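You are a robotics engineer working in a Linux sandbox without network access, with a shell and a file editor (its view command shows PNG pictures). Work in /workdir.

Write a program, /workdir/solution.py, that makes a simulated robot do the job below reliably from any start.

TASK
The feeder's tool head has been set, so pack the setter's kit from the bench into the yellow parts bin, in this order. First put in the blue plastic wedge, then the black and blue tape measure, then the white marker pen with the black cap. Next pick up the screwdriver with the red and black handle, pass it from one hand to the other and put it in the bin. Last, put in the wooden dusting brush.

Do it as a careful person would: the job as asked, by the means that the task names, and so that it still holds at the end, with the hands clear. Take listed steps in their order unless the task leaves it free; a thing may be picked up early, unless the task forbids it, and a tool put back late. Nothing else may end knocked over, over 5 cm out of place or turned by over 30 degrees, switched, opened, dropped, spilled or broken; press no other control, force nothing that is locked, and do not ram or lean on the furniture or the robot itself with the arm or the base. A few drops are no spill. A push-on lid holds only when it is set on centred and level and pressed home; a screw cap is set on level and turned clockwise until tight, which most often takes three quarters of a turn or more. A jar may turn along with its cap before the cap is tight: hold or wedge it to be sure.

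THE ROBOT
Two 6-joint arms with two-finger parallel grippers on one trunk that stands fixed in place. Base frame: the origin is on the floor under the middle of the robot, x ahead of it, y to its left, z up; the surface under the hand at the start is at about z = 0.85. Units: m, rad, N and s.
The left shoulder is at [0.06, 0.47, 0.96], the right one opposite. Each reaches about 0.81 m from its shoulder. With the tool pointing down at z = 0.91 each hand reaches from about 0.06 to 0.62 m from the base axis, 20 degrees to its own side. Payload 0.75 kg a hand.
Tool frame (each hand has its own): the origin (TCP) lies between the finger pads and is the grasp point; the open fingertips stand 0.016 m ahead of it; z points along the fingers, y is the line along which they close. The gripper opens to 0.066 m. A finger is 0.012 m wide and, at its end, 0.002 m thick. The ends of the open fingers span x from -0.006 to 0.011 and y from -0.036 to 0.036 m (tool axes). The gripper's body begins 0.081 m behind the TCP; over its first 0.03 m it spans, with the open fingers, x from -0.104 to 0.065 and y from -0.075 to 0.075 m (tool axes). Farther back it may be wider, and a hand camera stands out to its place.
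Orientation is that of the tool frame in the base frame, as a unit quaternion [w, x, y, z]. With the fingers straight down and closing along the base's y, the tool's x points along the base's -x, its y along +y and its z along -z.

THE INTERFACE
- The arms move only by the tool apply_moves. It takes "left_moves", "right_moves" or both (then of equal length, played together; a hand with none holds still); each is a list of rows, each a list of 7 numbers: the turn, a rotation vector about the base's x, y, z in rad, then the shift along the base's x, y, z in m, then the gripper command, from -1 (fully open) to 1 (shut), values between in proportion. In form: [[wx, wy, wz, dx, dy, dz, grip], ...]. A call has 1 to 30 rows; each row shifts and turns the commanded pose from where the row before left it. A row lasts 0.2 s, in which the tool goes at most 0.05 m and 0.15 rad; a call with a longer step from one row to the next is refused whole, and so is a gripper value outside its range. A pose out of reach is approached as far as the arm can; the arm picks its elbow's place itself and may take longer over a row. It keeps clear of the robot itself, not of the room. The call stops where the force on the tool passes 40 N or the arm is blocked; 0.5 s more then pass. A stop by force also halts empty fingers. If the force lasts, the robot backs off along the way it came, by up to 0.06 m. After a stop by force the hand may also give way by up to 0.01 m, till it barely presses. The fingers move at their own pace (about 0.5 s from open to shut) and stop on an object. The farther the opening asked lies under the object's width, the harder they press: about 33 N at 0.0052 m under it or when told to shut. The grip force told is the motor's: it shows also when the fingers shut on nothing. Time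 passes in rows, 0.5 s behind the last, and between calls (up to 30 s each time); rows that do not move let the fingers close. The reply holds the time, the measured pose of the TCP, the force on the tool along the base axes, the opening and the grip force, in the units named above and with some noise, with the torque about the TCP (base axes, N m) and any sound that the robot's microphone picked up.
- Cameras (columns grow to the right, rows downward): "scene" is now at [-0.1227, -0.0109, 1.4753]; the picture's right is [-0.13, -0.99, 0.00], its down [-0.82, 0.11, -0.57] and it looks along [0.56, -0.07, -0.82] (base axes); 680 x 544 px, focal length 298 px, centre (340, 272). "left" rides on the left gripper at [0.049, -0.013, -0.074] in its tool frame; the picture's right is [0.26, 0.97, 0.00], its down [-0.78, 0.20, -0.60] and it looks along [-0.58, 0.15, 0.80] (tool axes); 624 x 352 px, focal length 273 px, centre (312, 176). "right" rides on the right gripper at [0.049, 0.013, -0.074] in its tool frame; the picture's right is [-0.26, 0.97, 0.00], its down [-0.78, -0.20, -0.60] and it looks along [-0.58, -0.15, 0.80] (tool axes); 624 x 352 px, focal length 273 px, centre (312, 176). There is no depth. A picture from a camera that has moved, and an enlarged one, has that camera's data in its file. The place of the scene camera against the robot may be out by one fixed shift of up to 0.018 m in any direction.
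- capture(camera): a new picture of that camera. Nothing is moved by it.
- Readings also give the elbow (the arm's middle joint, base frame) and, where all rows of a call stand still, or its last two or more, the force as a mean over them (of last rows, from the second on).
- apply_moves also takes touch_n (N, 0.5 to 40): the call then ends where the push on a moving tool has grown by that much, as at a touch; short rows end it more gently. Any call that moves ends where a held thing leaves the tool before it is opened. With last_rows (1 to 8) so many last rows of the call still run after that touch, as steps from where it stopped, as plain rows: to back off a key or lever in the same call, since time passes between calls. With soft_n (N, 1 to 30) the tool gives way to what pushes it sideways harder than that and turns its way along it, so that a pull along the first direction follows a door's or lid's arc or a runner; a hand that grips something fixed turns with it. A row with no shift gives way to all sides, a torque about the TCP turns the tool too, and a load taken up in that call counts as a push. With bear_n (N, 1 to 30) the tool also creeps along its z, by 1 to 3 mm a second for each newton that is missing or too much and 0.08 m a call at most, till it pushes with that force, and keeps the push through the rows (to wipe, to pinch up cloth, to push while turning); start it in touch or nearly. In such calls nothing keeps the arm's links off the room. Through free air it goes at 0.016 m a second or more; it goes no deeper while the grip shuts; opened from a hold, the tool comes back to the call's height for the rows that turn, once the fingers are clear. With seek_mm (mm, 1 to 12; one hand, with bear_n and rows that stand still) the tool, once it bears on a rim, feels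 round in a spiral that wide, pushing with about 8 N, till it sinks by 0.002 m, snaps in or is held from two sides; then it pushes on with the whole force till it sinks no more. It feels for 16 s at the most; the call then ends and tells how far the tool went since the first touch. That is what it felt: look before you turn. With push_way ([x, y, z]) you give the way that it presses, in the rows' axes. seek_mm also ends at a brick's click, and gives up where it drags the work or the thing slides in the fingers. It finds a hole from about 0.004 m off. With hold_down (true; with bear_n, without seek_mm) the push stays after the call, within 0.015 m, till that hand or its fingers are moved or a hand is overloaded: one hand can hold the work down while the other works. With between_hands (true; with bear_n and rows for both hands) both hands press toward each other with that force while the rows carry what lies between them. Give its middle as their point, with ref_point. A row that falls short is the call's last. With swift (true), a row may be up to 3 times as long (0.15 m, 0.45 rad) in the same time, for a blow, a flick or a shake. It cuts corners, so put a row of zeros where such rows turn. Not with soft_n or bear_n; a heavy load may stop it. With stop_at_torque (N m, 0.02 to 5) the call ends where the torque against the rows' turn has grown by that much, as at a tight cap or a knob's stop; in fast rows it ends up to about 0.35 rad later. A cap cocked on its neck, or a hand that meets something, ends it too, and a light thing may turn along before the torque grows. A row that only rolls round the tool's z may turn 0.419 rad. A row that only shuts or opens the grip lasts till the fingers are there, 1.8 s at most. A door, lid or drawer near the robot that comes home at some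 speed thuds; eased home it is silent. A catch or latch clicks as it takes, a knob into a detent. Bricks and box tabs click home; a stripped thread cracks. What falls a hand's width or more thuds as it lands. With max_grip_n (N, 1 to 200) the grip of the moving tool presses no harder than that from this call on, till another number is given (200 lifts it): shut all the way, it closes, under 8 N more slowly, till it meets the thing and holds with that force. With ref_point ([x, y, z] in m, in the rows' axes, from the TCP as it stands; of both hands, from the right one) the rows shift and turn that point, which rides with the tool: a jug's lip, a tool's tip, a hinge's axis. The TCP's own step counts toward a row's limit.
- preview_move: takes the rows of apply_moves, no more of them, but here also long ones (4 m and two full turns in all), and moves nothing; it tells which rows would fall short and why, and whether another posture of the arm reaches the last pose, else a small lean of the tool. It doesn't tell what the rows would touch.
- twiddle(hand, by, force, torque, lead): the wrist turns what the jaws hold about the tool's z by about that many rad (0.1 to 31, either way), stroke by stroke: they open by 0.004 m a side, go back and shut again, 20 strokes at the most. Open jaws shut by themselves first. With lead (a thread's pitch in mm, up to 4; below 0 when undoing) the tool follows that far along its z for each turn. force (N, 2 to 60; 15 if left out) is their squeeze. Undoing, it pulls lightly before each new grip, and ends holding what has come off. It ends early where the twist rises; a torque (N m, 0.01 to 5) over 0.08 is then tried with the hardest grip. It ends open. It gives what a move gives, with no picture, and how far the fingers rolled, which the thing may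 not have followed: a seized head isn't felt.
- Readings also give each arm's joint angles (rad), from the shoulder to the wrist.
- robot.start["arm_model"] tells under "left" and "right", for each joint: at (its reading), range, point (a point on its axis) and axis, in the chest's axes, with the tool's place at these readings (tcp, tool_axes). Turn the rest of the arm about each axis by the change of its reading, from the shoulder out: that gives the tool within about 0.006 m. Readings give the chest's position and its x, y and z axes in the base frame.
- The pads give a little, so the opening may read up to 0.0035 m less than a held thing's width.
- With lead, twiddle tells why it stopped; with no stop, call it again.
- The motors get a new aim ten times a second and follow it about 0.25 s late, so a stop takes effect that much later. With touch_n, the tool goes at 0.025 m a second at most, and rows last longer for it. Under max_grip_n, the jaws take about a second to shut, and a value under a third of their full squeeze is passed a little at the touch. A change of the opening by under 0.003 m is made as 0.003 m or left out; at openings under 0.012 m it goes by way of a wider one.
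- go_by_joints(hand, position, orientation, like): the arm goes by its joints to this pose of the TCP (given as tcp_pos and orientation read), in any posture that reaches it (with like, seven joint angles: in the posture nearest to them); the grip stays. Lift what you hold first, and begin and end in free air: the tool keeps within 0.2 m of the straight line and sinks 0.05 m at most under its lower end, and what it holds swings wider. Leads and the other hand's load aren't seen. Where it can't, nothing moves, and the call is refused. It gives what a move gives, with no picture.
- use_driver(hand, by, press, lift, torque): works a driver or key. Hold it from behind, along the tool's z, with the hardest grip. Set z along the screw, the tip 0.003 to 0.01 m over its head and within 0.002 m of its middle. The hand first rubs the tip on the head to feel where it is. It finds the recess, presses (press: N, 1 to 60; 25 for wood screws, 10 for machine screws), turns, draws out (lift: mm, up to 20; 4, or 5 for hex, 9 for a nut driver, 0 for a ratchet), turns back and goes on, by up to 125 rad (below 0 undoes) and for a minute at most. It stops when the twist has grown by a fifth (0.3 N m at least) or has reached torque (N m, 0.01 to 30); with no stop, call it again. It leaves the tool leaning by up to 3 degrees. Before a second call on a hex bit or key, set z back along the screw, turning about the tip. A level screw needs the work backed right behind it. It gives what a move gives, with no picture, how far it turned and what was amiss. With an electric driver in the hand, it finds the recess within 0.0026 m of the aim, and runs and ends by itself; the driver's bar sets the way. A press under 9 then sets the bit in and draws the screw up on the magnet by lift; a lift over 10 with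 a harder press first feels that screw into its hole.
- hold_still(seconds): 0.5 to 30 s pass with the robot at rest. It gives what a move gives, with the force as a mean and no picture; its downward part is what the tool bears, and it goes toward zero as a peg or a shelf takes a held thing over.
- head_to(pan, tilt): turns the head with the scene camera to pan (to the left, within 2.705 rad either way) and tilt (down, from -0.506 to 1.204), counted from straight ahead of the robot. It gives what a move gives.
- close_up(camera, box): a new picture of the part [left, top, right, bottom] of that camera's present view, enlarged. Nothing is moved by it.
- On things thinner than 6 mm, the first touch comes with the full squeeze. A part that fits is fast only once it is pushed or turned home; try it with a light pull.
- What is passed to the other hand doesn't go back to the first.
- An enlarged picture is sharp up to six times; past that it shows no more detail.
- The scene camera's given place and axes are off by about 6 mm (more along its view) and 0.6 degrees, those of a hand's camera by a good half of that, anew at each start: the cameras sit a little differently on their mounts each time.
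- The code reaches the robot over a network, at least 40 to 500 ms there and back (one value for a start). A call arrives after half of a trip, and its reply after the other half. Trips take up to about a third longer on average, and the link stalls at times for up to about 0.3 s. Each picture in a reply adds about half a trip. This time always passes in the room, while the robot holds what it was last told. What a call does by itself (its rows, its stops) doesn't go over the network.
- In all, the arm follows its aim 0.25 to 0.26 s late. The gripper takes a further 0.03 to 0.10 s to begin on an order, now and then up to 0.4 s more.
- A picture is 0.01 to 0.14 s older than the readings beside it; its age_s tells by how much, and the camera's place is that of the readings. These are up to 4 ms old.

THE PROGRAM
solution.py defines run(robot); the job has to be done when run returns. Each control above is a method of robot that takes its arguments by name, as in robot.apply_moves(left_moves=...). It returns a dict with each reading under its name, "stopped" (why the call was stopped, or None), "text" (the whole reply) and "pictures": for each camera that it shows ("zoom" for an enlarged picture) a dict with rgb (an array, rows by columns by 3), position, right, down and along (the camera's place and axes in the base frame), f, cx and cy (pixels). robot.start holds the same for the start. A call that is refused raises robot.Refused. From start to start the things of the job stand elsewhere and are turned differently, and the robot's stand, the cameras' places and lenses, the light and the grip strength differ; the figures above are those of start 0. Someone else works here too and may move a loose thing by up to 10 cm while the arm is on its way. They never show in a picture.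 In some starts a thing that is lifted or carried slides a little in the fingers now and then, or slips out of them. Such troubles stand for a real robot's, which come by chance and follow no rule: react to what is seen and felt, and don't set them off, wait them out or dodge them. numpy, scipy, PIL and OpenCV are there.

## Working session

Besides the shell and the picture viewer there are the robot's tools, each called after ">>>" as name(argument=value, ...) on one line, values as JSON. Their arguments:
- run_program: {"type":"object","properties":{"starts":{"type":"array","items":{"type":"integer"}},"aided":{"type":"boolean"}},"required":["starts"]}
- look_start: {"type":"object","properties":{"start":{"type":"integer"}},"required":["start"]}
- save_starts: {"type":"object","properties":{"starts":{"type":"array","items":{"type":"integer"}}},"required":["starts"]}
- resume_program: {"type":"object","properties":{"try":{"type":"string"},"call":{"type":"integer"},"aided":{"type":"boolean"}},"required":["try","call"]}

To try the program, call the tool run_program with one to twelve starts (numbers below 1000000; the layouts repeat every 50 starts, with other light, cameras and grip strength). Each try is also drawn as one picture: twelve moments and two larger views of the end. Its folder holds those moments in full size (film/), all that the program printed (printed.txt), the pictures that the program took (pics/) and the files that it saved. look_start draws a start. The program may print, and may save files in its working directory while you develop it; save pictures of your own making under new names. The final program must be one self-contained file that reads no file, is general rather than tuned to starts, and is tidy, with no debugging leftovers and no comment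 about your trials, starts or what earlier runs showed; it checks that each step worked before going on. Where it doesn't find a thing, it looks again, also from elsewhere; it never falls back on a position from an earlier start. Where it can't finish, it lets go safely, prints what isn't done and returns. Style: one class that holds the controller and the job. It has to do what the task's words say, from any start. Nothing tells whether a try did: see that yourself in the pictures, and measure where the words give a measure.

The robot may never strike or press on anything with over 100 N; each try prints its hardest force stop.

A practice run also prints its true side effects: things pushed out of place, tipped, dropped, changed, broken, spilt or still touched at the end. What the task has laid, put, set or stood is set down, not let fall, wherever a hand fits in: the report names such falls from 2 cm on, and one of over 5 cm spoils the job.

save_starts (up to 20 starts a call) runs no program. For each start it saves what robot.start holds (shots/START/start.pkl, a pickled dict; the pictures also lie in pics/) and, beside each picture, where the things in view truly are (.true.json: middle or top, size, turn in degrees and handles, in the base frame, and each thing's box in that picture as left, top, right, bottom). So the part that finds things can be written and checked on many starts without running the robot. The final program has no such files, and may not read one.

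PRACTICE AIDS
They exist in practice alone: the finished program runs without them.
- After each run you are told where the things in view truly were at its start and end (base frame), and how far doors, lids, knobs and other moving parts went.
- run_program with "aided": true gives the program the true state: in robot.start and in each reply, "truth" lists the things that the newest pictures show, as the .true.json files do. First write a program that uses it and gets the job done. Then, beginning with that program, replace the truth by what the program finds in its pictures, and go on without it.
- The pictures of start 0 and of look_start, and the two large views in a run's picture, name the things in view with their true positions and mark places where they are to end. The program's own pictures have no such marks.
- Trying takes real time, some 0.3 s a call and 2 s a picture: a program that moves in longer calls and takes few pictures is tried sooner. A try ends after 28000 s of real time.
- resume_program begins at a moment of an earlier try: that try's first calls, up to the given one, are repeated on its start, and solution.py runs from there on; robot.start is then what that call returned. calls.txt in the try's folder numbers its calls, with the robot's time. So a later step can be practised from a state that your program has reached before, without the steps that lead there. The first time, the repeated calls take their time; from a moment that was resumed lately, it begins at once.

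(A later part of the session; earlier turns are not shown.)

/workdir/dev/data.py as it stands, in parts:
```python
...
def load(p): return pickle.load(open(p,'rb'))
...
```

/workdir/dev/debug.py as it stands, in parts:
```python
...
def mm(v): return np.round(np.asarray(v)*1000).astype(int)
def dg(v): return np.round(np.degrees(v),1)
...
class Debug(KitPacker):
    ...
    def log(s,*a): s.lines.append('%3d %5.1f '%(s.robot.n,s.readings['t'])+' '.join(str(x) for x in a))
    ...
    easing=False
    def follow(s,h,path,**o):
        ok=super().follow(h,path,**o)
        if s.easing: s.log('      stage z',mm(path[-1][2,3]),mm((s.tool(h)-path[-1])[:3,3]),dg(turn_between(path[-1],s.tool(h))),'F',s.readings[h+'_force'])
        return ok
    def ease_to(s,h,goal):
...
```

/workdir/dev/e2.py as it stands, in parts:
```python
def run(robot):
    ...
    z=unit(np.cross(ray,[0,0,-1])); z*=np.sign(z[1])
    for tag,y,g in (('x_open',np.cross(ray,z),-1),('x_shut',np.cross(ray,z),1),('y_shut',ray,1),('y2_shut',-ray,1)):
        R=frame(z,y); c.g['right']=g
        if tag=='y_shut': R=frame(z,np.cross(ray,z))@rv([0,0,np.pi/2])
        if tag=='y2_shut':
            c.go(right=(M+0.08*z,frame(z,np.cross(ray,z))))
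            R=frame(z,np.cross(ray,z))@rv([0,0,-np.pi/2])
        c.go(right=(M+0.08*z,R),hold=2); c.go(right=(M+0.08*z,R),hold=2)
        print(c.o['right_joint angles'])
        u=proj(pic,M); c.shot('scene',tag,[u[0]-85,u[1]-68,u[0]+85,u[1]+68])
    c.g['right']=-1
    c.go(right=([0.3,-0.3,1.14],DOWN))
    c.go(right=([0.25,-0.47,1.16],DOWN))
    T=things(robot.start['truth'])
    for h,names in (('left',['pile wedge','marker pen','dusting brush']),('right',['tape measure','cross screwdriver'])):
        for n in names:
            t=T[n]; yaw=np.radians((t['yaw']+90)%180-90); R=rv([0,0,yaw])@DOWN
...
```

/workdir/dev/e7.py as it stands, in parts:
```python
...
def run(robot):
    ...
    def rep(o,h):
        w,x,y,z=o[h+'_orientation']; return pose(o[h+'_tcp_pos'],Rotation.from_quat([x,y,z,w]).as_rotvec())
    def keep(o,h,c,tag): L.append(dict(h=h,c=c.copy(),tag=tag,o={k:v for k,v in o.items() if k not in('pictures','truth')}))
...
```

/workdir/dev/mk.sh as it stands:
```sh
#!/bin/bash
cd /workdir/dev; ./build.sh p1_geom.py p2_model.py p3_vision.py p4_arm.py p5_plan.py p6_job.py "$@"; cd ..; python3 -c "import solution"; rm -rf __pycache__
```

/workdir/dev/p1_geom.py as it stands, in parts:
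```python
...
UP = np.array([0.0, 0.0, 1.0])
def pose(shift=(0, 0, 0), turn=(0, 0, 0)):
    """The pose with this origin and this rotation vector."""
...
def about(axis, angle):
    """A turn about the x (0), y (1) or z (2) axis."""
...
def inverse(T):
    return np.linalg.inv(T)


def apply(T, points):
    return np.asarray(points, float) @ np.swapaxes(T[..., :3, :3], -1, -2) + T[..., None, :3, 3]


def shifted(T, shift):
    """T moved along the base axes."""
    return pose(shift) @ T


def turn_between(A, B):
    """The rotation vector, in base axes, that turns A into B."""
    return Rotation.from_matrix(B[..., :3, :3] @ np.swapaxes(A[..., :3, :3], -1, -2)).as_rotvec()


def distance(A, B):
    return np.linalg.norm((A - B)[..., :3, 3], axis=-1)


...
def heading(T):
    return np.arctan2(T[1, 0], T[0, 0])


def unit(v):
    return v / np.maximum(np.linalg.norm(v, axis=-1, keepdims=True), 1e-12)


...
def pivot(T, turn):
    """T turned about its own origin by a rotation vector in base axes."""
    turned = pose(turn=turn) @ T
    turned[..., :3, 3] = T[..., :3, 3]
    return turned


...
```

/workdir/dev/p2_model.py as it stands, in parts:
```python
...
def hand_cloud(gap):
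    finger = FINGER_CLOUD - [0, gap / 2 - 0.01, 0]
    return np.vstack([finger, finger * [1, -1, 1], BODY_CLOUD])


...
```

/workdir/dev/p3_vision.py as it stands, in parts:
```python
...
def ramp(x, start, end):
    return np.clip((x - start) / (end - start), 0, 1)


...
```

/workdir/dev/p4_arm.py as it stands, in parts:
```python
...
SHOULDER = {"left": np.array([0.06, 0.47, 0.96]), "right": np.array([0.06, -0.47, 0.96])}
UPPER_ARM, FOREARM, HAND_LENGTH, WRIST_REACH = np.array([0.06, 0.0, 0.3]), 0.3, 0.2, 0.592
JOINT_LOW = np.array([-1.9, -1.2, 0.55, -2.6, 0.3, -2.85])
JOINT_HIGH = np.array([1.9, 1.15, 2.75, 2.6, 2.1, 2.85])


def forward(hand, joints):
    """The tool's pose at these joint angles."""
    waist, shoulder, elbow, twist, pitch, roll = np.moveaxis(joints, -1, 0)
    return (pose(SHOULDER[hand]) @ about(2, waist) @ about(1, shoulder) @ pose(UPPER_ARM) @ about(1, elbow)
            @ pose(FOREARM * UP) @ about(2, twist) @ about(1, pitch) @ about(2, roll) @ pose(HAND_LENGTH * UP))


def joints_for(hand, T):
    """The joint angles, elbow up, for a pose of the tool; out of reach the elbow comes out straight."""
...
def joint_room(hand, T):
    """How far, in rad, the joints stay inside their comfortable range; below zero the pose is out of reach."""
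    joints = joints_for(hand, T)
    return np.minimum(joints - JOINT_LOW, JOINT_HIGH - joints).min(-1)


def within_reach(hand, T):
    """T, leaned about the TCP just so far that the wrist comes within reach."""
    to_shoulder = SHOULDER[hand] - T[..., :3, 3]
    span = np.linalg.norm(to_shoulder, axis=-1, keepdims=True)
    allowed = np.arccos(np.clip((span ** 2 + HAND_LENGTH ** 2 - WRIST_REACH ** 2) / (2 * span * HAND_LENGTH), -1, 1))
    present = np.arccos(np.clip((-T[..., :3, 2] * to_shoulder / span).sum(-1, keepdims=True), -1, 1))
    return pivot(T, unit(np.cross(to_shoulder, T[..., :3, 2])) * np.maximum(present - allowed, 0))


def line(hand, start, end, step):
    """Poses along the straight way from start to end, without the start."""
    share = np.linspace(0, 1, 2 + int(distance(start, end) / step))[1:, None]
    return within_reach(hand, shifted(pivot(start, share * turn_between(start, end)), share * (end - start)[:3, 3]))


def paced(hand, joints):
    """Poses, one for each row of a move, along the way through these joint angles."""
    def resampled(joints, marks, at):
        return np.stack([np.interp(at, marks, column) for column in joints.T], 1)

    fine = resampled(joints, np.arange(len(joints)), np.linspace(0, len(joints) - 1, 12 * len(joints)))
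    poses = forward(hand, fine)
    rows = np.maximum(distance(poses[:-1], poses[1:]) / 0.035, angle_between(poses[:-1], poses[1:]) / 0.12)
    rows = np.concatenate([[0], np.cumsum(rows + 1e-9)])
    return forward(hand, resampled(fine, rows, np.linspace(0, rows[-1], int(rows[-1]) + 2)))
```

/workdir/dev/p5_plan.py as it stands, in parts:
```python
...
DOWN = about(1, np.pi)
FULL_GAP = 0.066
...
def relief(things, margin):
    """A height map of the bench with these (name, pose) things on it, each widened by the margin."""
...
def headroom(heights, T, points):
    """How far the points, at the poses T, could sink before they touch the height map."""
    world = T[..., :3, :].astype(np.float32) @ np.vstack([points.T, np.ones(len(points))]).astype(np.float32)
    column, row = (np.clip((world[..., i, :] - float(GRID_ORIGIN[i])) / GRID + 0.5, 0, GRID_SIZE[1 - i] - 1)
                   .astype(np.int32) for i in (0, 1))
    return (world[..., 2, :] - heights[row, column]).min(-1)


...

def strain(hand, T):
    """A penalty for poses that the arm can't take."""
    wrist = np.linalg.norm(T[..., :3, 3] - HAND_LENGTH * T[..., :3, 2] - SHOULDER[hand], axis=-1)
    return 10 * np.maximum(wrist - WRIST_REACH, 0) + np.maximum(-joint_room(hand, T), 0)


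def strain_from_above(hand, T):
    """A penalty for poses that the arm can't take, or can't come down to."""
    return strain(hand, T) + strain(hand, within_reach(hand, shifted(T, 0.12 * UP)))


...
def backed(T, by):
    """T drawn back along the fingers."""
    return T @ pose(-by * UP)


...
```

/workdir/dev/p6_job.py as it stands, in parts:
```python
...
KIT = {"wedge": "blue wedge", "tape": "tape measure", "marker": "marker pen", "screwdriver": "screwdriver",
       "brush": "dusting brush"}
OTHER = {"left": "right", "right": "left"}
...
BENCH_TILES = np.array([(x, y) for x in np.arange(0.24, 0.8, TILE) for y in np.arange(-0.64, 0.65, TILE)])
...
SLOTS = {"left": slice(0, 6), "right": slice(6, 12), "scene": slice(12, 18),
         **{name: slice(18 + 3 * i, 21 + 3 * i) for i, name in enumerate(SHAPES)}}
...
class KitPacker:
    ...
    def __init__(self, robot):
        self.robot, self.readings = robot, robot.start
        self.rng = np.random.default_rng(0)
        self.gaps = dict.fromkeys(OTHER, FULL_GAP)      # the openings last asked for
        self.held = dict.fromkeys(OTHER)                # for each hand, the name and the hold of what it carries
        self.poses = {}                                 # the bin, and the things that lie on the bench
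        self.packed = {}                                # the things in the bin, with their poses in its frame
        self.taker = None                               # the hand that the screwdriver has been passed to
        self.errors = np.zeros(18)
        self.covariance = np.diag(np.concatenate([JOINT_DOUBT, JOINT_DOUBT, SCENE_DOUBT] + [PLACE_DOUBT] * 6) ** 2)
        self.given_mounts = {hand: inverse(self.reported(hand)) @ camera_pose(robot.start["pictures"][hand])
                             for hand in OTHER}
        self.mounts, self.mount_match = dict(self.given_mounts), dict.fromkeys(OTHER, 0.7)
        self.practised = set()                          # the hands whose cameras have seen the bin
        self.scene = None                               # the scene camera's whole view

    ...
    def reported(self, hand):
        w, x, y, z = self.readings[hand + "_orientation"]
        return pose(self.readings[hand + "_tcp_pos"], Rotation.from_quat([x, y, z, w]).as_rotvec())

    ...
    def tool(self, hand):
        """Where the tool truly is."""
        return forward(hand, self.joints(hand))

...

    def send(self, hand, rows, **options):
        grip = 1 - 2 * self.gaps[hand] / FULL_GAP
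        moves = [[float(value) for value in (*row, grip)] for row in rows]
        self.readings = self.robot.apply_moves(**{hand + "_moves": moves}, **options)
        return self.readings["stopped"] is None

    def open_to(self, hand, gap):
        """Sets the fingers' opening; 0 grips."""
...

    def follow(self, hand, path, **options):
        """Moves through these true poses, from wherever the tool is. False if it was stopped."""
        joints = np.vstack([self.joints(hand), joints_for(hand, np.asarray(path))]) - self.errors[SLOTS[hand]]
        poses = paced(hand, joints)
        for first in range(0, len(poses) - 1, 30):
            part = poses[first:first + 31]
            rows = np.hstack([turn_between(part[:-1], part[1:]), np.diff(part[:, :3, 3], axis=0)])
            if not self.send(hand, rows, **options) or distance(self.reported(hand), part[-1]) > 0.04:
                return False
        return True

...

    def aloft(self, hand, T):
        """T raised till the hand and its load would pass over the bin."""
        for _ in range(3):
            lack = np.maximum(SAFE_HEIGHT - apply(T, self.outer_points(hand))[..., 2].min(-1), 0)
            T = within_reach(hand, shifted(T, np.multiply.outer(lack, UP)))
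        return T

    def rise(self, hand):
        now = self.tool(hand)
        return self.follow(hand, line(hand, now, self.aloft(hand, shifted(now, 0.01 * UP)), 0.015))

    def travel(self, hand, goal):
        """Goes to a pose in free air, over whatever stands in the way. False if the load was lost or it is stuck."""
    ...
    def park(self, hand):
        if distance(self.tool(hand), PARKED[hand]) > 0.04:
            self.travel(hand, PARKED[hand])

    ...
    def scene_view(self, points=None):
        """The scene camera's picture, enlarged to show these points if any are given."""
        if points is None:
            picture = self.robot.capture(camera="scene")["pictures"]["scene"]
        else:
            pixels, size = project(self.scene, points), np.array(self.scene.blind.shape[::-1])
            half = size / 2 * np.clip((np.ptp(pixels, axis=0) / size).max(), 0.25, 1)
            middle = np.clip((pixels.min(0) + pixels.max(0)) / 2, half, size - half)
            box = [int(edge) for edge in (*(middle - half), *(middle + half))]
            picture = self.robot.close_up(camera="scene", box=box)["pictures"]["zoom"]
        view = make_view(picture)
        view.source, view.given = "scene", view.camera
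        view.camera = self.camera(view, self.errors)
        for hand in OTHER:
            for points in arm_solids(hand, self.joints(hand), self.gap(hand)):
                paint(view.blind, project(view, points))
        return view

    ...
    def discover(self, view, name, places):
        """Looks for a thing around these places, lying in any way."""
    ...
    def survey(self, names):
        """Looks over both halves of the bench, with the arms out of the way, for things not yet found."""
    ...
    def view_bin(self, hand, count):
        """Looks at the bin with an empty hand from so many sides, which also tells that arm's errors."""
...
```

```bash
cd /workdir/dev; cat > a7.py <<'E'
from p4_arm import *
import pickle,sys
np.set_printoptions(precision=1,suppress=True,linewidth=200)
def rep(o,h):
    w,x,y,z=o[h+'_orientation']; return pose(o[h+'_tcp_pos'],Rotation.from_quat([x,y,z,w]).as_rotvec())
def jr(o,h):
    q=np.delete(o[h+'_joint angles'],2); return q*([-1,1,1,-1,1,-1] if h=='left' else 1)
for st,a,b in(('1',2,62),('2',17,48),('2',64,93)):
    L=pickle.load(open('/workdir/runs/012_start%s/log.pkl'%st,'rb')); print('start',st); qp=None
    for e in L[a:b]:
        h,o=e['h'],e['o']; q=jr(o,h); T=forward(h,q); R=rep(o,h)
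        if e['tag']!='step' or True: print('%-5s %s'%(e['tag'],h[0]),'dq',' '.join('%3.0f'%v for v in np.clip((q-qp)*1000,-99,99)) if qp is not None else '',' e',' '.join('%3.0f'%v for v in (e['c']-q)*1000),' fk',((T-R)[:3,3]*1000) if e['tag']=='far' else '','F',np.round(o[h+'_force']).astype(int),'' if 'short' not in o['text'] else 'SHORT'); qp=q
print(list(o.keys()), o['left_orientation'])
E
python3 a7.py 1
```

```text
start 1
gbj   r dq   e  -2 -23   4   2   6  -3  fk  F [10 -1  7] 
far   l dq -68  99  99   2 -99 -69  e  -3   3  -0   0  -4  -3  fk [0.5 0.4 0. ] F [3 1 7] 
step  l dq   0   4   9 -23 -28  21  e   9 -13   6  -7  -6   6  fk  F [ 6 -2  7] 
step  l dq  14   0  17 -31 -30  28  e   7 -25   4  -6  -6   8  fk  F [10 -2  7] 
step  l dq  17  -7  16 -33 -31  40  e   2 -30   3  -3  -5  -2  fk  F [14 -3  6] 
step  l dq  12 -14  14 -26 -30  29  e   2 -28   4  -7  -5  -1  fk  F [15 -1  5] 
step  l dq  16 -11  14 -37 -26  32  e  -2 -29   5   0  -9  -3  fk  F [15  0  6] 
step  l dq   9 -12  14 -25 -30  26  e   1 -29   6  -5  -9   1  fk  F [13 -1  5] 
step  l dq  -5   0   0  23  18 -23  e  -6 -17  -9   2   3  -6  fk  F [-2  1 -7] 
step  l dq -13   0 -11  30  30 -31  e  -5  -5 -13   2   3  -5  fk  F [-9  1 -7] 
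step  l dq -14   2 -10  31  26 -30  e  -3   5 -18   1   7  -5  fk  F [-12   1  -9] 
step  l dq  -8  19 -21  28  31 -24  e  -7  -2 -12   3   6 -11  fk  F [-12   0  -8] 
step  l dq -14  11 -12  28  30 -39  e  -5  -1 -15   5   6  -2  fk  F [-12   2  -8] 
step  l dq -18  14 -19  35  35 -29  e   1  -3 -11   0   1  -3  fk  F [-12   2  -8] 
step  l dq   0   1   0   9   5  -9  e  -2  -1 -16   0   5  -3  fk  F [-9  2 -6] 
still l dq   0   0  -4   0   0   0  e  -2  -1 -12   0   5  -3  fk  F [-8  0 -4] 
far   l dq -99  99 -99  -9  99 -99  e  -4   3 -28   0  14  -9  fk [ 0.4 -0.6 -0.4] F [-15  12 -10] 
step  l dq   2   2  -3 -28  -8 -34  e   6 -11 -10  -2  -8  -5  fk  F [-12   7  -5] 
step  l dq  12   0   0 -30 -32 -32  e   6 -23   5  -2  -6  -3  fk  F [ 8 -7  6] 
step  l dq  14   0  10 -28 -26 -28  e   4 -35  10  -4 -10  -5  fk  F [ 14 -11   7] 
step  l dq  11  -2  14 -29 -31 -29  e   5 -45  11  -5  -9  -6  fk  F [ 17 -14   7] 
step  l dq  14 -10  18 -32 -28 -35  e   3 -47   8  -3 -11  -1  fk  F [ 18 -13   7] 
step  l dq  10 -14  17 -26 -35 -28  e   5 -45   6  -7  -6  -3  fk  F [ 16 -12   6] 
step  l dq  -5  -2   0  23  17  21  e  -2 -31  -9   0   7   6  fk  F [ 2  0 -7] 
step  l dq -12   0 -12  28  37  28  e  -2 -19 -12   2   0   8  fk  F [ -9   8 -10] 
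step  l dq -11   0  -7  28  21  31  e  -3  -7 -20   4   9   7  fk  F [-12  10 -10] 
step  l dq -12   4 -14  31  28  33  e  -3   1 -21   3  11   4  fk  F [-15  13 -10] 
step  l dq -12  15 -19  30  33  33  e  -3  -2 -17   3   8   1  fk  F [-14  13 -10] 
step  l dq -11   9 -11  28  28  32  e  -4   1 -21   5  10  -1  fk  F [-15  13 -10] 
step  l dq  -1   5  -7  10  14  10  e  -7  -1 -19   4   5  -2  fk  F [-14  14 -10] 
still l dq  -2   2  -3   2   0   0  e  -5  -3 -16   2   5  -2  fk  F [-10   8  -6] 
far   l dq -99  99 -99  -4 -99  99  e  -4  -1 -22  -3  -6   5  fk [-0.1 -0.3 -0.4] F [-17  26 -11] 
step  l dq   7   7   7 -27  11  35  e   1 -20 -14  -6  13   0  fk  F [ 11 -15   8] 
step  l dq  11   0   7 -35  33  29  e   2 -32  -6  -1  10   1  fk  F [ 13 -19   8] 
step  l dq  12   0  18 -30  29  30  e   2 -44  -9  -1  11   1  fk  F [ 20 -27   8] 
step  l dq  10  -2   5 -26  42  28  e   4 -54   1  -5  -1   3  fk  F [ 10 -12  -1] 
step  l dq  13 -16  14 -28  23  30  e   3 -50   2  -7   6   3  fk  F [ 21 -26   8] 
step  l dq  12 -15  19 -33  28  31  e   3 -47  -2  -4   8   2  fk  F [ 18 -23   7] 
step  l dq  -5   0 -14  22 -11 -23  e  -4 -35  -3   4 -11  -5  fk  F [-8 11 -9] 
step  l dq -14  -2 -16  32 -33 -35  e  -2 -21  -2   2  -8   0  fk  F [-14  18 -10] 
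step  l dq -11   3 -14  28 -35 -28  e  -3 -12  -3   4  -3  -2  fk  F [-11  16  -6] 
step  l dq -10  16 -22  28 -19 -27  e  -5 -16   4   6 -14  -5  fk  F [-10  15  -5] 
step  l dq -13  14 -18  33 -24 -32  e  -4 -18   7   3 -20  -3  fk  F [-17  24 -11] 
step  l dq -12   5  -5  30 -40 -26  e  -4 -11  -3   3 -10  -7  fk  F [-17  23 -11] 
step  l dq  -3   5  -7  10 -13 -12  e  -4 -13  -0   2  -6  -4  fk  F [-8 12 -4] 
still l dq  -2   0  -2   2   0   0  e  -2 -13   2   0  -6  -4  fk  F [-7 10 -2] 
far   l dq  94  70  -5 -14 -99 -99  e   3 -17  11   5 -20  -9  fk [-0.4 -0.7 -0.6] F [-12  12  -2] 
step  l dq  -7   2  21 -23   7  14  e  -2 -31   5  -2   3   7  fk  F [ 9 -9  4] 
step  l dq  -8   0  21 -33  24  38  e  -6 -43  -1   1   9  -1  fk  F [ 19 -20   6] 
step  l dq -16  -4  24 -26  25  26  e  -2 -51 -10  -3  14   3  fk  F [ 23 -28   5] 
step  l dq -12 -13  14 -33  31  30  e  -2 -50  -9   0  13   3  fk  F [ 23 -28   5] 
step  l dq -13 -13  16 -28  31  33  e  -1 -49 -10  -2  12  -0  fk  F [ 23 -29   6] 
step  l dq -14  -1   4 -27  35  23  e   1 -60   1  -5   7   7  fk  F [ 15 -18   0] 
step  l dq   9  -2 -16  23 -21 -23  e   4 -46   2   2  -2  -0  fk  F [ 14 -20   6] 
step  l dq  11   0 -19  33 -17 -30  e   5 -34   6  -1 -15  -0  fk  F [-12  16  -8] 
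step  l dq  15   0  -4  23 -38 -24  e   2 -22  -5   6  -7  -6  fk  F [ 2 -3  3] 
step  l dq  11  -2  -2  35 -32 -33  e   3  -8 -18   1  -5  -3  fk  F [-18  22  -9] 
step  l dq  14   5 -12  24 -28 -28  e   1  -1 -21   7  -7  -5  fk  F [-13  16  -5] 
step  l dq  12  14 -17  28 -28 -28  e   1  -3 -19   9  -9  -7  fk  F [-21  24  -9] 
step  l dq   2  12 -25  14  -3 -12  e   2 -12   2   4 -15  -4  fk  F [-23  25 -10] 
start 2
still l dq   e  -4  -5 -10   2   5  -8  fk  F [-8  2 -5] 
far   l dq -99  99 -99  -7  99 -99  e  -4  -8  -9   0   7  -9  fk [ 0.4 -0.1 -0.4] F [-14  10  -8] 
step  l dq   6   3  -4 -28 -15 -36  e   2 -23  10  -2  -8  -3  fk  F [ 3 -3  6] 
step  l dq  12   0  13 -30 -28 -30  e   2 -35  12  -2 -10  -3  fk  F [10 -8  7] 
step  l dq  12  -1  19 -28 -32 -31  e   2 -46   8  -4  -8  -2  fk  F [ 17 -13   7] 
step  l dq  12 -11  16 -29 -31 -30  e   2 -47   7  -5  -7  -2  fk  F [ 16 -14   7] 
step  l dq  11 -14  14 -33 -30 -30  e   3 -45   8  -2  -7  -2  fk  F [ 17 -12   6] 
step  l dq  12 -12  17 -28 -33 -28  e   3 -45   6  -4  -4  -4  fk  F [ 17 -11   7] 
step  l dq  -7   0   0  22  19  20  e  -2 -33  -9   4   7   6  fk  F [ 1 -1 -4] 
step  l dq -14   0 -12  32  28  28  e  -0 -21 -12   2   9   8  fk  F [-6  4 -7] 
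step  l dq -12   0 -21  29  35  29  e  -0  -9  -6   3   4   9  fk  F [-14  10  -9] 
step  l dq -11   9 -14  27  31  30  e  -1  -6  -7   6   3   9  fk  F [-14  12 -10] 
step  l dq -12  14 -16  31  30  35  e  -1  -8  -6   5   3   4  fk  F [-13  11  -9] 
step  l dq -10  12 -16  30  30  33  e  -3  -8  -5   5   3   1  fk  F [-14  12  -9] 
step  l dq  -4   3  -3   8   9   9  e  -3  -8  -7   6   3   1  fk  F [-11   9  -8] 
still l dq  -2   0  -2   0   0   1  e  -1  -8  -5   6   3  -0  fk  F [-9  7 -4] 
far   l dq -99  99 -99   0 -99  99  e  -1 -13  -5  -3  -4   2  fk [ 0.2 -0.2 -0.5] F [0 1 3] 
step  l dq   7   2  17 -29  11  28  e   4 -27  -7  -4  15   4  fk  F [  9 -13   6] 
step  l dq  12  -2   2 -28  40  33  e   4 -37   6  -6   5   1  fk  F [  9 -13   5] 
step  l dq  16   0  14 -32  31  30  e   0 -49   7  -4   4   1  fk  F [ 16 -22   7] 
step  l dq  10 -19  44 -29  11  31  e   2 -42 -22  -5  23   0  fk  F [ 19 -24   7] 
step  l dq  12  -7   5 -32  42  27  e   2 -47 -12  -3  11   3  fk  F [ 18 -24   6] 
step  l dq  13 -21  26 -33  26  29  e   1 -38 -23   0  15   4  fk  F [ 15 -20   4] 
step  l dq  -7   0  -7  30 -26 -21  e  -4 -26 -31   0  11  -5  fk  F [ 6 -6  2] 
step  l dq -14  -2 -28  31 -21 -31  e  -2 -12 -18  -1   2  -4  fk  F [-12  16  -9] 
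step  l dq -13  18 -44  25  -9 -32  e  -1 -18  11   4 -19  -2  fk  F [-16  20  -8] 
step  l dq -12  10 -10  31 -40 -31  e  -1 -16   6   3  -9  -1  fk  F [-16  23 -11] 
step  l dq -10  10 -17  30 -25 -26  e  -3 -14   8   3 -14  -5  fk  F [-7 10 -1] 
step  l dq -12   7   0  26 -40 -32  e  -3  -9  -7   7  -4  -3  fk  F [-7 10 -1] 
step  l dq  -4  14 -21  14  -1  -8  e  -2 -20  10   2 -12  -4  fk  F [-18  25 -12] 
still l dq   0   2  -2   0   1   0  e  -2 -22  12   2 -13  -4  fk  F [-12  19  -8] 
start 2
far   r dq   e  -1   4   3  -2  -9   3  fk [ 0.1  0.3 -0.2] F [ 2 -1  7] 
step  r dq  -7   3  14  28 -30  32  e  -6 -11   4  -0  -9   1  fk  F [7 1 7] 
step  r dq -11  -2  15  22 -31  33  e  -7 -21   4   8  -8  -2  fk  F [12  1  6] 
step  r dq -14  -8  14  34 -30  30  e  -5 -25   5   4  -8  -2  fk  F [14  1  6] 
step  r dq -10  -9  12  27 -29  26  e  -7 -28   8   7  -9   2  fk  F [14  1  5] 
step  r dq -14 -12  16  32 -30  29  e  -5 -28   7   5  -9   3  fk  F [14  1  6] 
step  r dq -11 -13  14  28 -28  34  e  -6 -27   8   7 -11  -1  fk  F [14  1  6] 
step  r dq   4   0   0 -18  16 -28  e   2 -15  -7  -5   3  -3  fk  F [-1  0 -4] 
step  r dq  16   0  -7 -35  26 -27  e  -2  -3 -15  -0   7  -6  fk  F [-10   0  -8] 
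step  r dq   8   9 -17 -27  37 -27  e   2  -0 -13  -3   0  -9  fk  F [-11  -1  -8] 
step  r dq  11  11 -13 -28  26 -34  e   3   1 -15  -5   4  -5  fk  F [-12  -2  -9] 
step  r dq  14  14 -17 -32  31 -31  e   1  -1 -13  -3   3  -4  fk  F [-12  -2  -8] 
step  r dq   7  10 -12 -30  26 -35  e   6   1 -16  -3   7   1  fk  F [-12  -1  -9] 
step  r dq   5   5  -4  -6   9  -7  e   4  -1 -17  -6   7  -1  fk  F [-12  -2  -9] 
still r dq   0   0  -3   0   2   0  e   4  -1 -14  -6   5  -1  fk  F [-8 -1 -6] 
far   r dq  99  99 -99   5  99 -99  e  11   3 -30  -2  12   6  fk [ 0.1  0.8 -0.3] F [-15 -12  -9] 
step  r dq  15   2  -2 -26 -19  28  e   8 -11 -13  -6   1   8  fk  F [2 0 2] 
step  r dq  11   0   5 -28 -26  29  e   9 -23  -3  -8  -3   9  fk  F [12  8  7] 
step  r dq  16  -2   9 -35 -28  32  e   5 -33   3  -3  -5   7  fk  F [14 11  8] 
step  r dq  10  -3  14 -28 -30  31  e   7 -42   4  -5  -5   6  fk  F [17 14  7] 
step  r dq  12 -18  19 -30 -31  27  e   7 -36  -0  -5  -4   9  fk  F [17 14  7] 
step  r dq  14  -8  11 -26 -26  27  e   5 -40   4  -9  -8  12  fk  F [16 14  8] 
step  r dq  -3  -2   3  21  17 -14  e  -4 -26 -14   0   5  -4  fk  F [-3 -2 -8] 
step  r dq -11   0 -10  26  24 -31  e  -5 -14 -19   4  11  -3  fk  F [-9 -7 -8] 
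step  r dq -15   0 -14  35  32 -35  e  -2  -2 -20  -1   9   2  fk  F [-14 -12  -9] 
step  r dq  -9  12 -21  23  35 -28  e  -5  -2 -14   6   4   0  fk  F [-15 -12 -10] 
step  r dq -14  12 -14  33  28 -29  e  -3  -2 -15   3   6  -1  fk  F [-16 -12 -10] 
step  r dq -11  14 -18  28  33 -28  e  -4  -4 -12   5   3  -3  fk  F [-14  -9  -8] 
step  r dq  -3   6  -8  10  14 -11  e  -4  -7  -9   4  -2  -1  fk  F [-17 -11 -10] 
['stopped', 'text', 't', 'left_tcp_pos', 'left_orientation', 'left_force', 'left_torque', 'left_finger_gap', 'left_finger_force', 'left_joint angles', 'left_elbow', 'right_tcp_pos', 'right_orientation', 'right_force', 'right_torque', 'right_finger_gap', 'right_finger_force', 'right_joint angles', 'right_elbow', "right joints allow a turn about the tool's z of", 'chest position', 'chest axes', 'head pan, tilt'] [-0.01, -0.001, 1.0, -0.001]
```

```bash
cd /workdir/dev; python3 - <<'E'
s=open('p4_arm.py').read()
s=s.replace('''JOINT_HIGH = np.array([1.9, 1.15, 2.75, 2.6, 2.1, 2.85])
''','''JOINT_HIGH = np.array([1.9, 1.15, 2.75, 2.6, 2.1, 2.85])
# By how much a joint's command has to lead it against weight and friction, going down (first row) and up in angle.
USUAL_LEADS = np.array([[-0.004, -0.042, -0.015, -0.004, -0.007, -0.004], [0.004, -0.003, 0.006, 0.004, 0.007, 0.004]])
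''')
s=s.replace("0.3, 0.2, 0.592","0.3, 0.2, 0.59")
open('p4_arm.py','w').write(s)
s=open('p6_job.py').read()
old=s[s.index('    def follow('):s.index('    def aloft(')]
new='''    def reset_command(self, hand):
        """Makes the pose that the arm is told to hold a known one: the pose that it is in."""
        self.commands[hand] = joints_for(hand, self.reported(hand))
        self.readings = self.robot.go_by_joints(hand=hand, position=self.readings[hand + "_tcp_pos"],
                                                orientation=self.readings[hand + "_orientation"],
                                                like=self.readings[hand + "_joint angles"])

    def follow(self, hand, path):
        """Moves through these true poses, each joint's command leading it by what it lags. False if it was stopped."""
        joints = np.vstack([self.joints(hand), joints_for(hand, np.asarray(path))]) - self.errors[SLOTS[hand]]
        leads, steps = self.leads[hand], np.diff(joints, axis=0)
        ahead = leads[0] + (leads[1] - leads[0]) * ramp(steps, -0.002, 0.002)
        commands = np.vstack([self.commands[hand], joints[0] + ahead[0], joints[1:] + ahead])
        poses = paced(hand, commands)
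        for first in range(0, len(poses) - 1, 30):
            part = poses[first:first + 31]
            rows = np.hstack([turn_between(part[:-1], part[1:]), np.diff(part[:, :3, 3], axis=0)])
            if not self.send(hand, rows):
                self.reset_command(hand)
                return False
        self.commands[hand] = commands[-1]
        lag = commands[-1] - joints_for(hand, self.reported(hand))
        moved = np.array([steps[-1] < -0.002, steps[-1] > 0.002])
        self.leads[hand] = np.clip(leads + 0.7 * moved * (lag - leads), USUAL_LEADS - 0.02, USUAL_LEADS + 0.02)
        return True

    def settle(self, hand, goal, tolerance=0.002):
        """Works off what the soft joints leave of a move."""
        for _ in range(3):
            if distance(self.tool(hand), goal) > tolerance:
                self.follow(hand, [goal])

    def ease_to(self, hand, goal):
        """Goes straight to a pose in short stages, and stops where the tool is held back. Returns what is left."""
        for stage in line(hand, self.tool(hand), goal, 0.012):
            self.follow(hand, [stage])
            if distance(self.tool(hand), stage) > 0.014:
                break
        else:
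            self.settle(hand, goal)
        return distance(self.tool(hand), goal)

'''
s=s.replace(old,new)
s=s.replace('''    def send(self, hand, rows, **options):
        grip = 1 - 2 * self.gaps[hand] / FULL_GAP
        moves = [[float(value) for value in (*row, grip)] for row in rows]
        self.readings = self.robot.apply_moves(**{hand + "_moves": moves}, **options)
        return self.readings["stopped"] is None
''','''    def send(self, hand, rows):
        """Plays rows of turns and shifts. False if they were stopped or fell short."""
        grip = 1 - 2 * self.gaps[hand] / FULL_GAP
        moves = [[float(value) for value in (*row, grip)] for row in rows]
        self.readings = self.robot.apply_moves(**{hand + "_moves": moves})
        return self.readings["stopped"] is None and "out of reach" not in self.readings["text"]
''')
s=s.replace('''        self.held = dict.fromkeys(OTHER) ''','''        self.commands = {}                              # the joint angles last asked for
        self.leads = dict.fromkeys(OTHER, USUAL_LEADS)
        self.held = dict.fromkeys(OTHER) ''')
s=s.replace('''            for hand in OTHER:
                self.park(hand)
            self.readings = self.robot.head_to''','''            for hand in OTHER:
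                self.reset_command(hand)
                self.park(hand)
            self.readings = self.robot.head_to''')
open('p6_job.py','w').write(s)
s=open('debug.py').read()
s=s.replace("def follow(s,h,path,**o):\n        ok=super().follow(h,path,**o)","def follow(s,h,path):\n        ok=super().follow(h,path)")
s=s.replace("'F',s.readings[h+'_force'])\n        return ok","'F',s.readings[h+'_force'],mm(s.leads[h][:,1:3]).ravel())\n        return ok")
open('debug.py','w').write(s)
E
cat > e8.py <<'E'
from debug import *
#---8<---
class Exp(Debug):
    def probe(s,h,T,low,tag):
        top=s.aloft(h,T); s.travel(h,top); s.log('arrived',mm((s.tool(h)-top)[:3,3]))
        s.easing=True
        for st in np.vstack([line(h,top,shifted(T,.03*UP),.02),line(h,shifted(T,.03*UP),shifted(T,-low*UP),.007)]):
            s.follow(h,[st])
            if (s.tool(h)-st)[2,3]>.009: break
        s.easing=False; s.log('PROBE',tag,'z',mm(s.tool(h)[2,3]),'wrist',mm(np.linalg.norm(backed(T,.2)[:3,3]-SHOULDER[h])))
        s.rise(h)
    def run(s):
        for hand in OTHER: s.reset_command(hand); s.park(hand)
        s.readings=s.robot.head_to(pan=0.,tilt=.85); s.scene=s.scene_view(); s.discover(s.scene,'bin',BENCH_TILES); s.survey(list(KIT))
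        h='left'; s.view_bin(h,3)
        for gap,x in((.016,0),(.037,0),(.016,.02),(.037,.02)):
            s.open_to(h,gap); B=s.poses['bin']
            c=[pose(apply(B,[(x,-.01,0)])[0]*[1,1,0]+.9*UP)@about(2,heading(B)+a)@DOWN for a in(np.pi/2,-np.pi/2)]
            T=max(c,key=lambda T:joint_room(h,T)-abs(joints_for(h,T)[5])*.01)
            s.probe(h,T,.02,'rim gap %d x %d'%(gap*1e3,x*1e3))
            s.view_bin(h,1)
        s.open_to(h,.016)
        T=shifted(T,[0,.17,-.03]); s.probe(h,T,.02,'bench')
Debug=Exp
E
./mk.sh debug.py e8.py
```

```text
(no output)
```

>>> run_program(starts=[1], aided=true)

```text
start 1: the program ran to its end; ended at 144 s after 96 calls; force stops 2, the hardest at 40 N; side effects: none; picture: runs/013_start1/film.png
truly, at the start (base frame, m): pile wedge middle [0.502, 0.203, 0.861], turned 148.0 degrees; parts bin middle [0.372, -0.045, 0.912], turned -114.0 degrees; tape measure middle [0.462, -0.229, 0.883], turned 69.0 degrees; marker pen middle [0.382, 0.424, 0.859], turned -127.0 degrees; cross screwdriver middle [0.383, -0.373, 0.865], turned 23.0 degrees; dusting brush middle [0.51, 0.315, 0.873], turned 161.0 degrees; pile ticket middle [0.53, -0.4, 0.85], its own corners [[0.495, -0.335, 0.85], [0.489, -0.461, 0.85], [0.565, -0.465, 0.85], [0.571, -0.339, 0.851]], 100% lying open; ticket pad middle [0.55, -0.57, 0.855], turned -86.0 degrees; pile ticket middle [0.53, -0.25, 0.85], its own corners [[0.49, -0.188, 0.85], [0.494, -0.315, 0.85], [0.57, -0.312, 0.851], [0.566, -0.185, 0.85]], 100% lying open
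truly, at the end (base frame, m): pile wedge middle [0.502, 0.203, 0.861], turned 148.0 degrees; parts bin middle [0.371, -0.051, 0.912], turned -113.0 degrees; tape measure middle [0.462, -0.229, 0.883], turned 69.0 degrees; marker pen middle [0.382, 0.424, 0.859], turned -127.0 degrees; cross screwdriver middle [0.383, -0.373, 0.865], turned 23.0 degrees; dusting brush middle [0.51, 0.315, 0.873], turned 161.0 degrees; sponge middle [0.63, 0.35, 0.866]; make-ready sheet middle [0.705, -0.01, 0.85], its own corners [[0.639, 0.1, 0.85], [0.624, -0.11, 0.85], [0.771, -0.12, 0.85], [0.786, 0.09, 0.85]], 100% lying open; pile ticket middle [0.53, -0.25, 0.85], its own corners [[0.49, -0.188, 0.85], [0.494, -0.315, 0.85], [0.57, -0.312, 0.851], [0.566, -0.185, 0.85]], 100% lying open; pile ticket middle [0.53, -0.4, 0.85], its own corners [[0.495, -0.335, 0.85], [0.489, -0.461, 0.85], [0.565, -0.465, 0.85], [0.571, -0.339, 0.851]], 100% lying open; ticket pad middle [0.55, -0.57, 0.855], turned -86.0 degrees
packed 0 recover 0 cpu 13
```

```bash
cd /workdir; grep -v -e view -e discover -e 'fuse [^b]' runs/013_start1/log.txt | cut -c1-150 | tail -n +5 | sed 's/      stage//'
```

```text
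 11  26.4   fuse bin q1.00 sh0.54 chi1  err [8 4] -0.2
 13  30.1   fuse bin q0.85 sh0.65 chi1  err [6 4] -0.1
 15  34.9   fuse bin q0.97 sh0.47 chi5  err [2 6] 0.2
 16  37.3 grip left 16 -> 15.8 0.0
 17  40.8 arrived [1 2 5]
 18  41.9  z 1009 [-3  4  4] [0.1 0.2 0. ] F [4.1, -5.7, 7.3] [-30   5   2   6]
 19  43.0  z 989 [ -2   4 -10] [1.5 1.  0.1] F [-9.5, 16.0, -2.9] [-30 -13   0   6]
 20  44.0  z 969 [ 0  0 -4] [ 0.2  0.1 -0.2] F [-16.9, 27.7, -7.4] [-30 -17  -2   6]
 21  45.1  z 950 [ 1 -1  1] [-0.1 -0.1 -0.1] F [-8.8, 14.7, -1.6] [-30  -9  -6   6]
 22  46.2  z 930 [ 0 -1 -4] [-0.2  0.   0.1] F [-10.7, 18.3, -2.7] [-30  -9  -9   2]
 23  47.2  z 924 [ 0  1 -1] [ 0.4  0.  -0. ] F [-17.1, 29.6, -6.8] [-30  -9 -10   2]
 24  48.4  z 918 [0 0 2] [-0.1  0.1  0.2] F [-6.4, 9.0, 1.6] [-30  -9 -11   2]
 25  49.4  z 911 [0 1 1] [ 0.2 -0.  -0.1] F [-10.7, 17.5, -0.2] [-30  -9 -11   3]
 26  50.4  z 905 [ 1 -1  1] [-0.1 -0.2  0.2] F [-17.4, 29.8, -2.7] [-30  -9 -15  13]
 27  51.5  z 899 [ 2 -1  7] [-0.6 -0.5  0.4] F [13.3, -22.3, 17.7] [-30  -9 -12  24]
 28  52.5  z 893 [ 2 -1 13] [-1.1 -0.8  0.3] F [6.2, -10.1, 19.5] [-30  -9   0  26]
 28  52.5 PROBE rim gap 16 x 0 z 906 wrist 607
 32  58.5   fuse bin q1.00 sh0.58 chi1  err [1 4] 0.1
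 33  60.7 grip left 37 -> 37.1 0.1
 34  62.8 arrived [ 3 -3  0]
 35  63.9  z 1014 [-1  1 -2] [ 0.5  0.2 -0.4] F [-16.1, 28.3, -11.1] [-38 -27   2  26]
 36  65.0  z 997 [-1  0  1] [ 0.1  0.1 -0.1] F [-3.0, 4.2, 1.8] [-38 -24   2  26]
 37  66.2  z 980 [ -2   4 -15] [1.7 1.2 0.1] F [-4.4, 5.3, 1.5] [-38 -24  -2   2]
 38  67.3  z 964 [1 1 0] [ 0.3 -0.1  0. ] F [-17.8, 29.2, -8.3] [-38 -19  -4   2]
 39  68.3  z 947 [-2  3  0] [0.4 0.3 0.1] F [4.5, -5.2, 6.7] [-38 -19   2 -10]
 40  69.4  z 930 [ 0  0 -2] [0.1 0.1 0.1] F [-18.3, 28.1, -6.6] [-38 -25   3 -10]
 41  70.4  z 924 [ 0 -1 -1] [-0.   0.1 -0.2] F [-18.1, 29.7, -6.5] [-38 -20  -1 -10]
 42  71.4  z 918 [0 0 2] [-0.1  0.   0.3] F [4.3, -6.3, 6.2] [-38 -20   1 -10]
 43  72.6  z 911 [ 0  1 -4] [ 0.6  0.3 -0.1] F [-17.3, 29.0, -5.6] [-38 -20  -7 -10]
 44  73.7  z 905 [ 0 -1  2] [-0.1 -0.  -0.2] F [4.6, -6.3, 3.1] [-38 -20  -7   0]
 45  75.0  z 899 [ 1 -1  7] [-0.8 -0.8 -0.1] F [-9.8, 17.3, 3.4] [-38 -20   2   0]
 46  76.0  z 893 [ 1 -1 13] [-0.7 -0.9 -0.1] F [-16.1, 24.5, 9.9] [-38 -20  12   0]
 46  76.0 PROBE rim gap 37 x 0 z 906 wrist 607
 47  76.0    stop: stopped in row 4 (left hand): the force on the tool passed its limit at 40 N (the readings
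 51  83.7   fuse bin q1.00 sh0.56 chi0  err [1 4] 0.1
 52  86.2 grip left 16 -> 15.7 0.0
 53  88.3 arrived [  0  -1 -12]
 54  89.3  z 1009 [ 1 -1 -2] [-0.2 -0.2  0.3] F [2.1, -2.6, 5.3] [-38 -20  -8   2]
 55  90.4  z 989 [-1  1 -4] [ 0.5  0.9 -0.2] F [-17.1, 28.8, -10.0] [-38 -20 -13   4]
 56  91.5  z 970 [1 0 0] [-0.4  0.  -0.2] F [-11.8, 22.0, -5.5] [-38 -20 -10  -2]
 57  92.5  z 950 [ 2 -1  5] [-0.9 -0.4 -0. ] F [-9.7, 17.8, -2.1] [-38 -18  -6  -2]
 58  93.5  z 930 [-1 -1 -1] [-0.3 -0.2  0. ] F [2.7, -4.5, 6.3] [-38 -18  -5  -6]
 59  94.6  z 924 [ 1  0 -2] [-0.   0.   0.2] F [-17.1, 29.3, -5.5] [-38 -23  -4  -6]
 60  95.6  z 918 [ 0 -1  1] [-0.1 -0.2  0.1] F [-11.8, 22.5, -3.1] [-38 -21  -4  -6]
 61  97.0  z 911 [ 0 -2 -2] [-0.3  0.   0.2] F [3.7, -8.3, 6.8] [-38 -21  -9  -2]
 62  98.0  z 905 [-1  2 -4] [0.9 0.4 0.2] F [-16.6, 30.2, -4.5] [-38 -21 -16   4]
 63  99.1  z 899 [0 0 1] [ 0.1 -0.1 -0.1] F [-0.6, 1.4, 1.5] [-38 -21 -16   8]
 64 100.2  z 893 [-1 -1  6] [-0.8  0.1  0. ] F [11.8, -20.8, 15.7] [-38 -21  -8   6]
 65 101.5  z 886 [ 0 -3 12] [-1.4 -0.3  0. ] F [-3.6, 5.8, 9.1] [-38 -12   1   6]
 65 101.5 PROBE rim gap 16 x 20 z 898 wrist 619
 69 107.3   fuse bin q1.00 sh0.58 chi1  err [1 6] 0.1
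 70 109.5 grip left 37 -> 36.5 0.1
 71 111.5 arrived [ 0 -1 -4]
 72 112.6  z 1014 [ 1 -2 -5] [0.2 0.1 0.1] F [-16.3, 27.5, -11.2] [-41 -35 -22  19]
 73 113.7  z 998 [0 1 2] [ 0.3  0.  -0.2] F [2.3, -1.8, 5.2] [-41 -35 -23  26]
 74 114.7  z 981 [0 0 3] [0.1 0.  0.2] F [2.9, -4.2, 6.7] [-41 -35 -23  26]
 75 115.8  z 964 [ 0 -1  1] [-0.1 -0.3  0.1] F [-0.8, 3.5, 4.9] [-41 -35 -23  26]
 76 116.9  z 947 [-1  0  1] [ 0.2 -0.1 -0.4] F [-7.5, 11.4, -1.1] [-41 -35 -23  26]
 77 118.0  z 930 [ 1 -1  2] [-0.4 -0.3 -0.1] F [-1.4, 2.5, 3.5] [-41 -35 -22  26]
 78 119.1  z 924 [0 2 2] [0.1 0.2 0.1] F [-0.1, 1.4, 3.3] [-41 -35 -17  26]
 79 120.2  z 918 [ 4 -7 14] [-2.  -1.4  0. ] F [-10.0, 17.2, -2.0] [-41  -2 -20  26]
 79 120.2 PROBE rim gap 37 x 20 z 931 wrist 619
 80 120.2    stop: stopped in row 3 (left hand): the force on the tool passed its limit at 40 N (the readings
 84 127.3   fuse bin q1.00 sh0.56 chi4  err [3 8] -0.8
 85 129.8 grip left 16 -> 16.7 0.0
 86 132.1 arrived [-1  1 -9]
 87 133.1  z 1008 [ 0 -1 -1] [-0.2 -0.   0.3] F [14.4, -18.4, 4.7] [-48  -2 -20  12]
 88 134.2  z 990 [0 1 0] [ 0.1 -0.3 -0. ] F [6.6, -7.2, 5.7] [-48  -2 -17   9]
 89 135.2  z 972 [-1  0  2] [-0.5 -0.5 -0.2] F [3.1, -4.5, 6.4] [-48  -2  -8   1]
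 90 136.3  z 954 [0 0 1] [-0.4 -0.3  0. ] F [0.1, -0.4, 5.3] [-48  -2  -4  -4]
 91 137.4  z 936 [0 0 1] [-0. -0. -0.] F [1.7, -3.0, 7.1] [-48  -2  -2  -4]
 92 138.4  z 918 [ 0  0 -1] [-0.   0.  -0.1] F [1.9, -3.1, 7.0] [-48  -2  -4  -3]
 93 139.4  z 900 [0 0 1] [-0.   0.  -0.2] F [2.0, -4.0, 6.0] [-48  -2  -3  -1]
 94 140.4  z 894 [ 2 -3  7] [-0.7 -0.4 -0.2] F [6.6, -7.0, 16.2] [-48  -2   1   8]
 95 141.5  z 888 [ 3 -4 13] [-1.7 -1.  -0.1] F [10.8, -8.0, 23.9] [-48  -2  16  15]
 95 141.5 PROBE bench z 900 wrist 475
 96 143.3 errors [ 0.1  0.1  0.1  1.6  0.9 -0.3  0.   0.   0.   0.   0.   0. ] [ 4  6 -8] mount {'left': np.float64(1.0), 'right': 0.7} cpu 13.6208227
```

```bash
cd /workdir/dev; python3 - <<'E'
s=open('p4_arm.py').read()
a=s.index('# By how much'); b=s.index('\n\n\ndef forward')
s=s[:a].rstrip('\n')+s[b:]
s=s.replace("UPPER_ARM, FOREARM, HAND_LENGTH, WRIST_REACH = np.array([0.06, 0.0, 0.3]), 0.3, 0.2, 0.59",
"UPPER_ARM, FOREARM, HAND_LENGTH = np.array([0.06, 0.0, 0.3]), 0.3, 0.2\nEASY_REACH, FULL_REACH = 0.572, 0.589       # from shoulder to wrist; a nearly straight arm is hard to steer")
a=s.index('def within_reach'); b=s.index('def paced')
s=s[:a]+'''def lead(hand, joints, way):
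    """By how much the command has to lead the joints against weight and friction; way runs from -1 to 1."""
    lever = np.linalg.norm((forward(hand, joints)[..., :3, 3] - SHOULDER[hand])[..., :2], axis=-1, keepdims=True)
    sag = np.array([0, -0.006, -0.003, 0, 0, 0]) + lever * [0, -0.038, -0.004, 0, 0, 0]
    friction = np.array([0.003, 0.003, 0.007, 0.004, 0.006, 0.004]) + lever * [0, 0.036, 0.008, 0, 0, 0]
    return sag + friction * way


def stretch(hand, T):
    """The distance from the shoulder to the wrist."""
    return np.linalg.norm(T[..., :3, 3] - HAND_LENGTH * T[..., :3, 2] - SHOULDER[hand], axis=-1)


def within_reach(hand, T, reach=EASY_REACH):
    """T, leaned about the TCP just so far that the wrist comes within reach."""
    to_shoulder = SHOULDER[hand] - T[..., :3, 3]
    span = np.linalg.norm(to_shoulder, axis=-1, keepdims=True)
    allowed = np.arccos(np.clip((span ** 2 + HAND_LENGTH ** 2 - reach ** 2) / (2 * span * HAND_LENGTH), -1, 1))
    present = np.arccos(np.clip((-T[..., :3, 2] * to_shoulder / span).sum(-1, keepdims=True), -1, 1))
    return pivot(T, unit(np.cross(to_shoulder, T[..., :3, 2])) * np.maximum(present - allowed, 0))


def line(hand, start, end, step):
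    """Poses along the straight way from start to end, without the start."""
    share = np.linspace(0, 1, 2 + int(distance(start, end) / step))[1:, None]
    poses = shifted(pivot(start, share * turn_between(start, end)), share * (end - start)[:3, 3])
    reach = (1 - share) * stretch(hand, start) + share * stretch(hand, end)
    return within_reach(hand, poses, np.clip(reach, 0.53, FULL_REACH))


'''+s[b:]
open('p4_arm.py','w').write(s)

s=open('p5_plan.py').read()
a=s.index('def strain('); b=s.index('def strain_from_above')
s=s[:a]+'''def strain(hand, T):
    """A penalty for poses that the arm can't take, and a little one for those that it can only just take."""
    beyond = np.maximum(stretch(hand, T)[..., None] - [EASY_REACH, FULL_REACH], 0)
    return beyond @ [0.25, 10] + np.maximum(-joint_room(hand, T), 0)


'''+s[b:]
open('p5_plan.py','w').write(s)

s=open('p6_job.py').read()
old=s[s.index('    def follow('):s.index('    def aloft(')]
new='''    def follow(self, hand, path):
        """Moves through these true poses, each joint's command leading it by what it lags. False if it was stopped."""
        joints = np.vstack([self.joints(hand), joints_for(hand, np.asarray(path))]) - self.errors[SLOTS[hand]]
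        ways = np.clip(np.diff(joints, axis=0) / 0.003, -1, 1)
        commands = np.vstack([self.commands[hand], joints + lead(hand, joints, np.vstack([ways[0], ways]))])
        poses = paced(hand, commands)
        self.commands[hand] = commands[-1]
        for first in range(0, len(poses) - 1, 30):
            part = poses[first:first + 31]
            rows = np.hstack([turn_between(part[:-1], part[1:]), np.diff(part[:, :3, 3], axis=0)])
            if not self.send(hand, rows):
                self.reset_command(hand)
                return False
        return True

    def pressing(self, hand):
        """Whether the tool stays further above its command than friction could hold it."""
        return (self.reported(hand) - forward(hand, self.commands[hand]))[2, 3] > 0.006

    def settle(self, hand, goal, tolerance=0.002):
        """Works off what the soft joints leave of a move."""
        aim = goal
        for _ in range(3):
            if distance(self.tool(hand), goal) < tolerance or self.pressing(hand):
                break
            aim = shifted(aim, np.clip(0.6 * (goal - self.tool(hand))[:3, 3], -0.003, 0.003))
            self.follow(hand, [within_reach(hand, aim, FULL_REACH)])

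    def ease_to(self, hand, goal):
        """Goes straight to a pose in short stages, and stops where the tool is held back. Returns what is left."""
        for stage in line(hand, self.tool(hand), goal, 0.012):
            self.follow(hand, [stage])
            if self.pressing(hand) or distance(self.tool(hand), stage) > 0.02:
                break
        else:
            self.settle(hand, goal)
        return distance(self.tool(hand), goal)

'''
s=s.replace(old,new)
s=s.replace('''        self.leads = dict.fromkeys(OTHER, USUAL_LEADS)\n''','')
open('p6_job.py','w').write(s)
s=open('debug.py').read()
s=s.replace(",mm(s.leads[h][:,1:3]).ravel())",",'lag',mm((s.reported(h)-forward(h,s.commands[h]))[2,3]),'d',mm(stretch(h,path[-1])))")
open('debug.py','w').write(s)
E
cat > e8.py <<'E'
from debug import *
#---8<---
class Exp(Debug):
    def probe(s,h,T,low,tag):
        T=within_reach(h,T,FULL_REACH)
        top=s.aloft(h,T); s.travel(h,top); s.log('arrived',mm((s.tool(h)-top)[:3,3]))
        s.ease_to(h,within_reach(h,shifted(T,-low*UP),FULL_REACH))
        X=inverse(s.poses['bin'])@s.tool(h)
        s.log('PROBE',tag,'z',mm(s.tool(h)[2,3]),'xy',mm(X[:2,3]),'lean',dg(X[:2,2]),'model room',mm(headroom(relief(s.poses.items(),0),s.tool(h),hand_cloud(s.gap(h)))))
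        s.rise(h)
    def run(s):
        for hand in OTHER: s.reset_command(hand); s.park(hand)
        s.readings=s.robot.head_to(pan=0.,tilt=.85); s.scene=s.scene_view(); s.discover(s.scene,'bin',BENCH_TILES); s.survey(list(KIT))
        for h,cases in(('right',((.016,0,0),(.037,.018,0),(.016,0,.2))),('left',((.016,0,0),(.03,.0,0)))):
            s.view_bin(h,3)
            for gap,x,yaw in cases:
                s.open_to(h,gap); B=s.poses['bin']
                c=[pose(apply(B,[(x,-.01,0)])[0]*[1,1,0]+.9*UP)@about(2,heading(B)+a+yaw)@DOWN for a in(np.pi/2,-np.pi/2)]
                T=max(c,key=lambda T:joint_room(h,T)-abs(joints_for(h,T)[5])*.01)
                s.probe(h,T,.02,'rim gap %d x %d'%(gap*1e3,x*1e3))
            s.open_to(h,.016)
            s.probe(h,pose([.3,.28 if h=='left' else -.3,.866])@DOWN,.015,'bench')
Debug=Exp
E
./mk.sh debug.py e8.py
```

```text
(no output)
```

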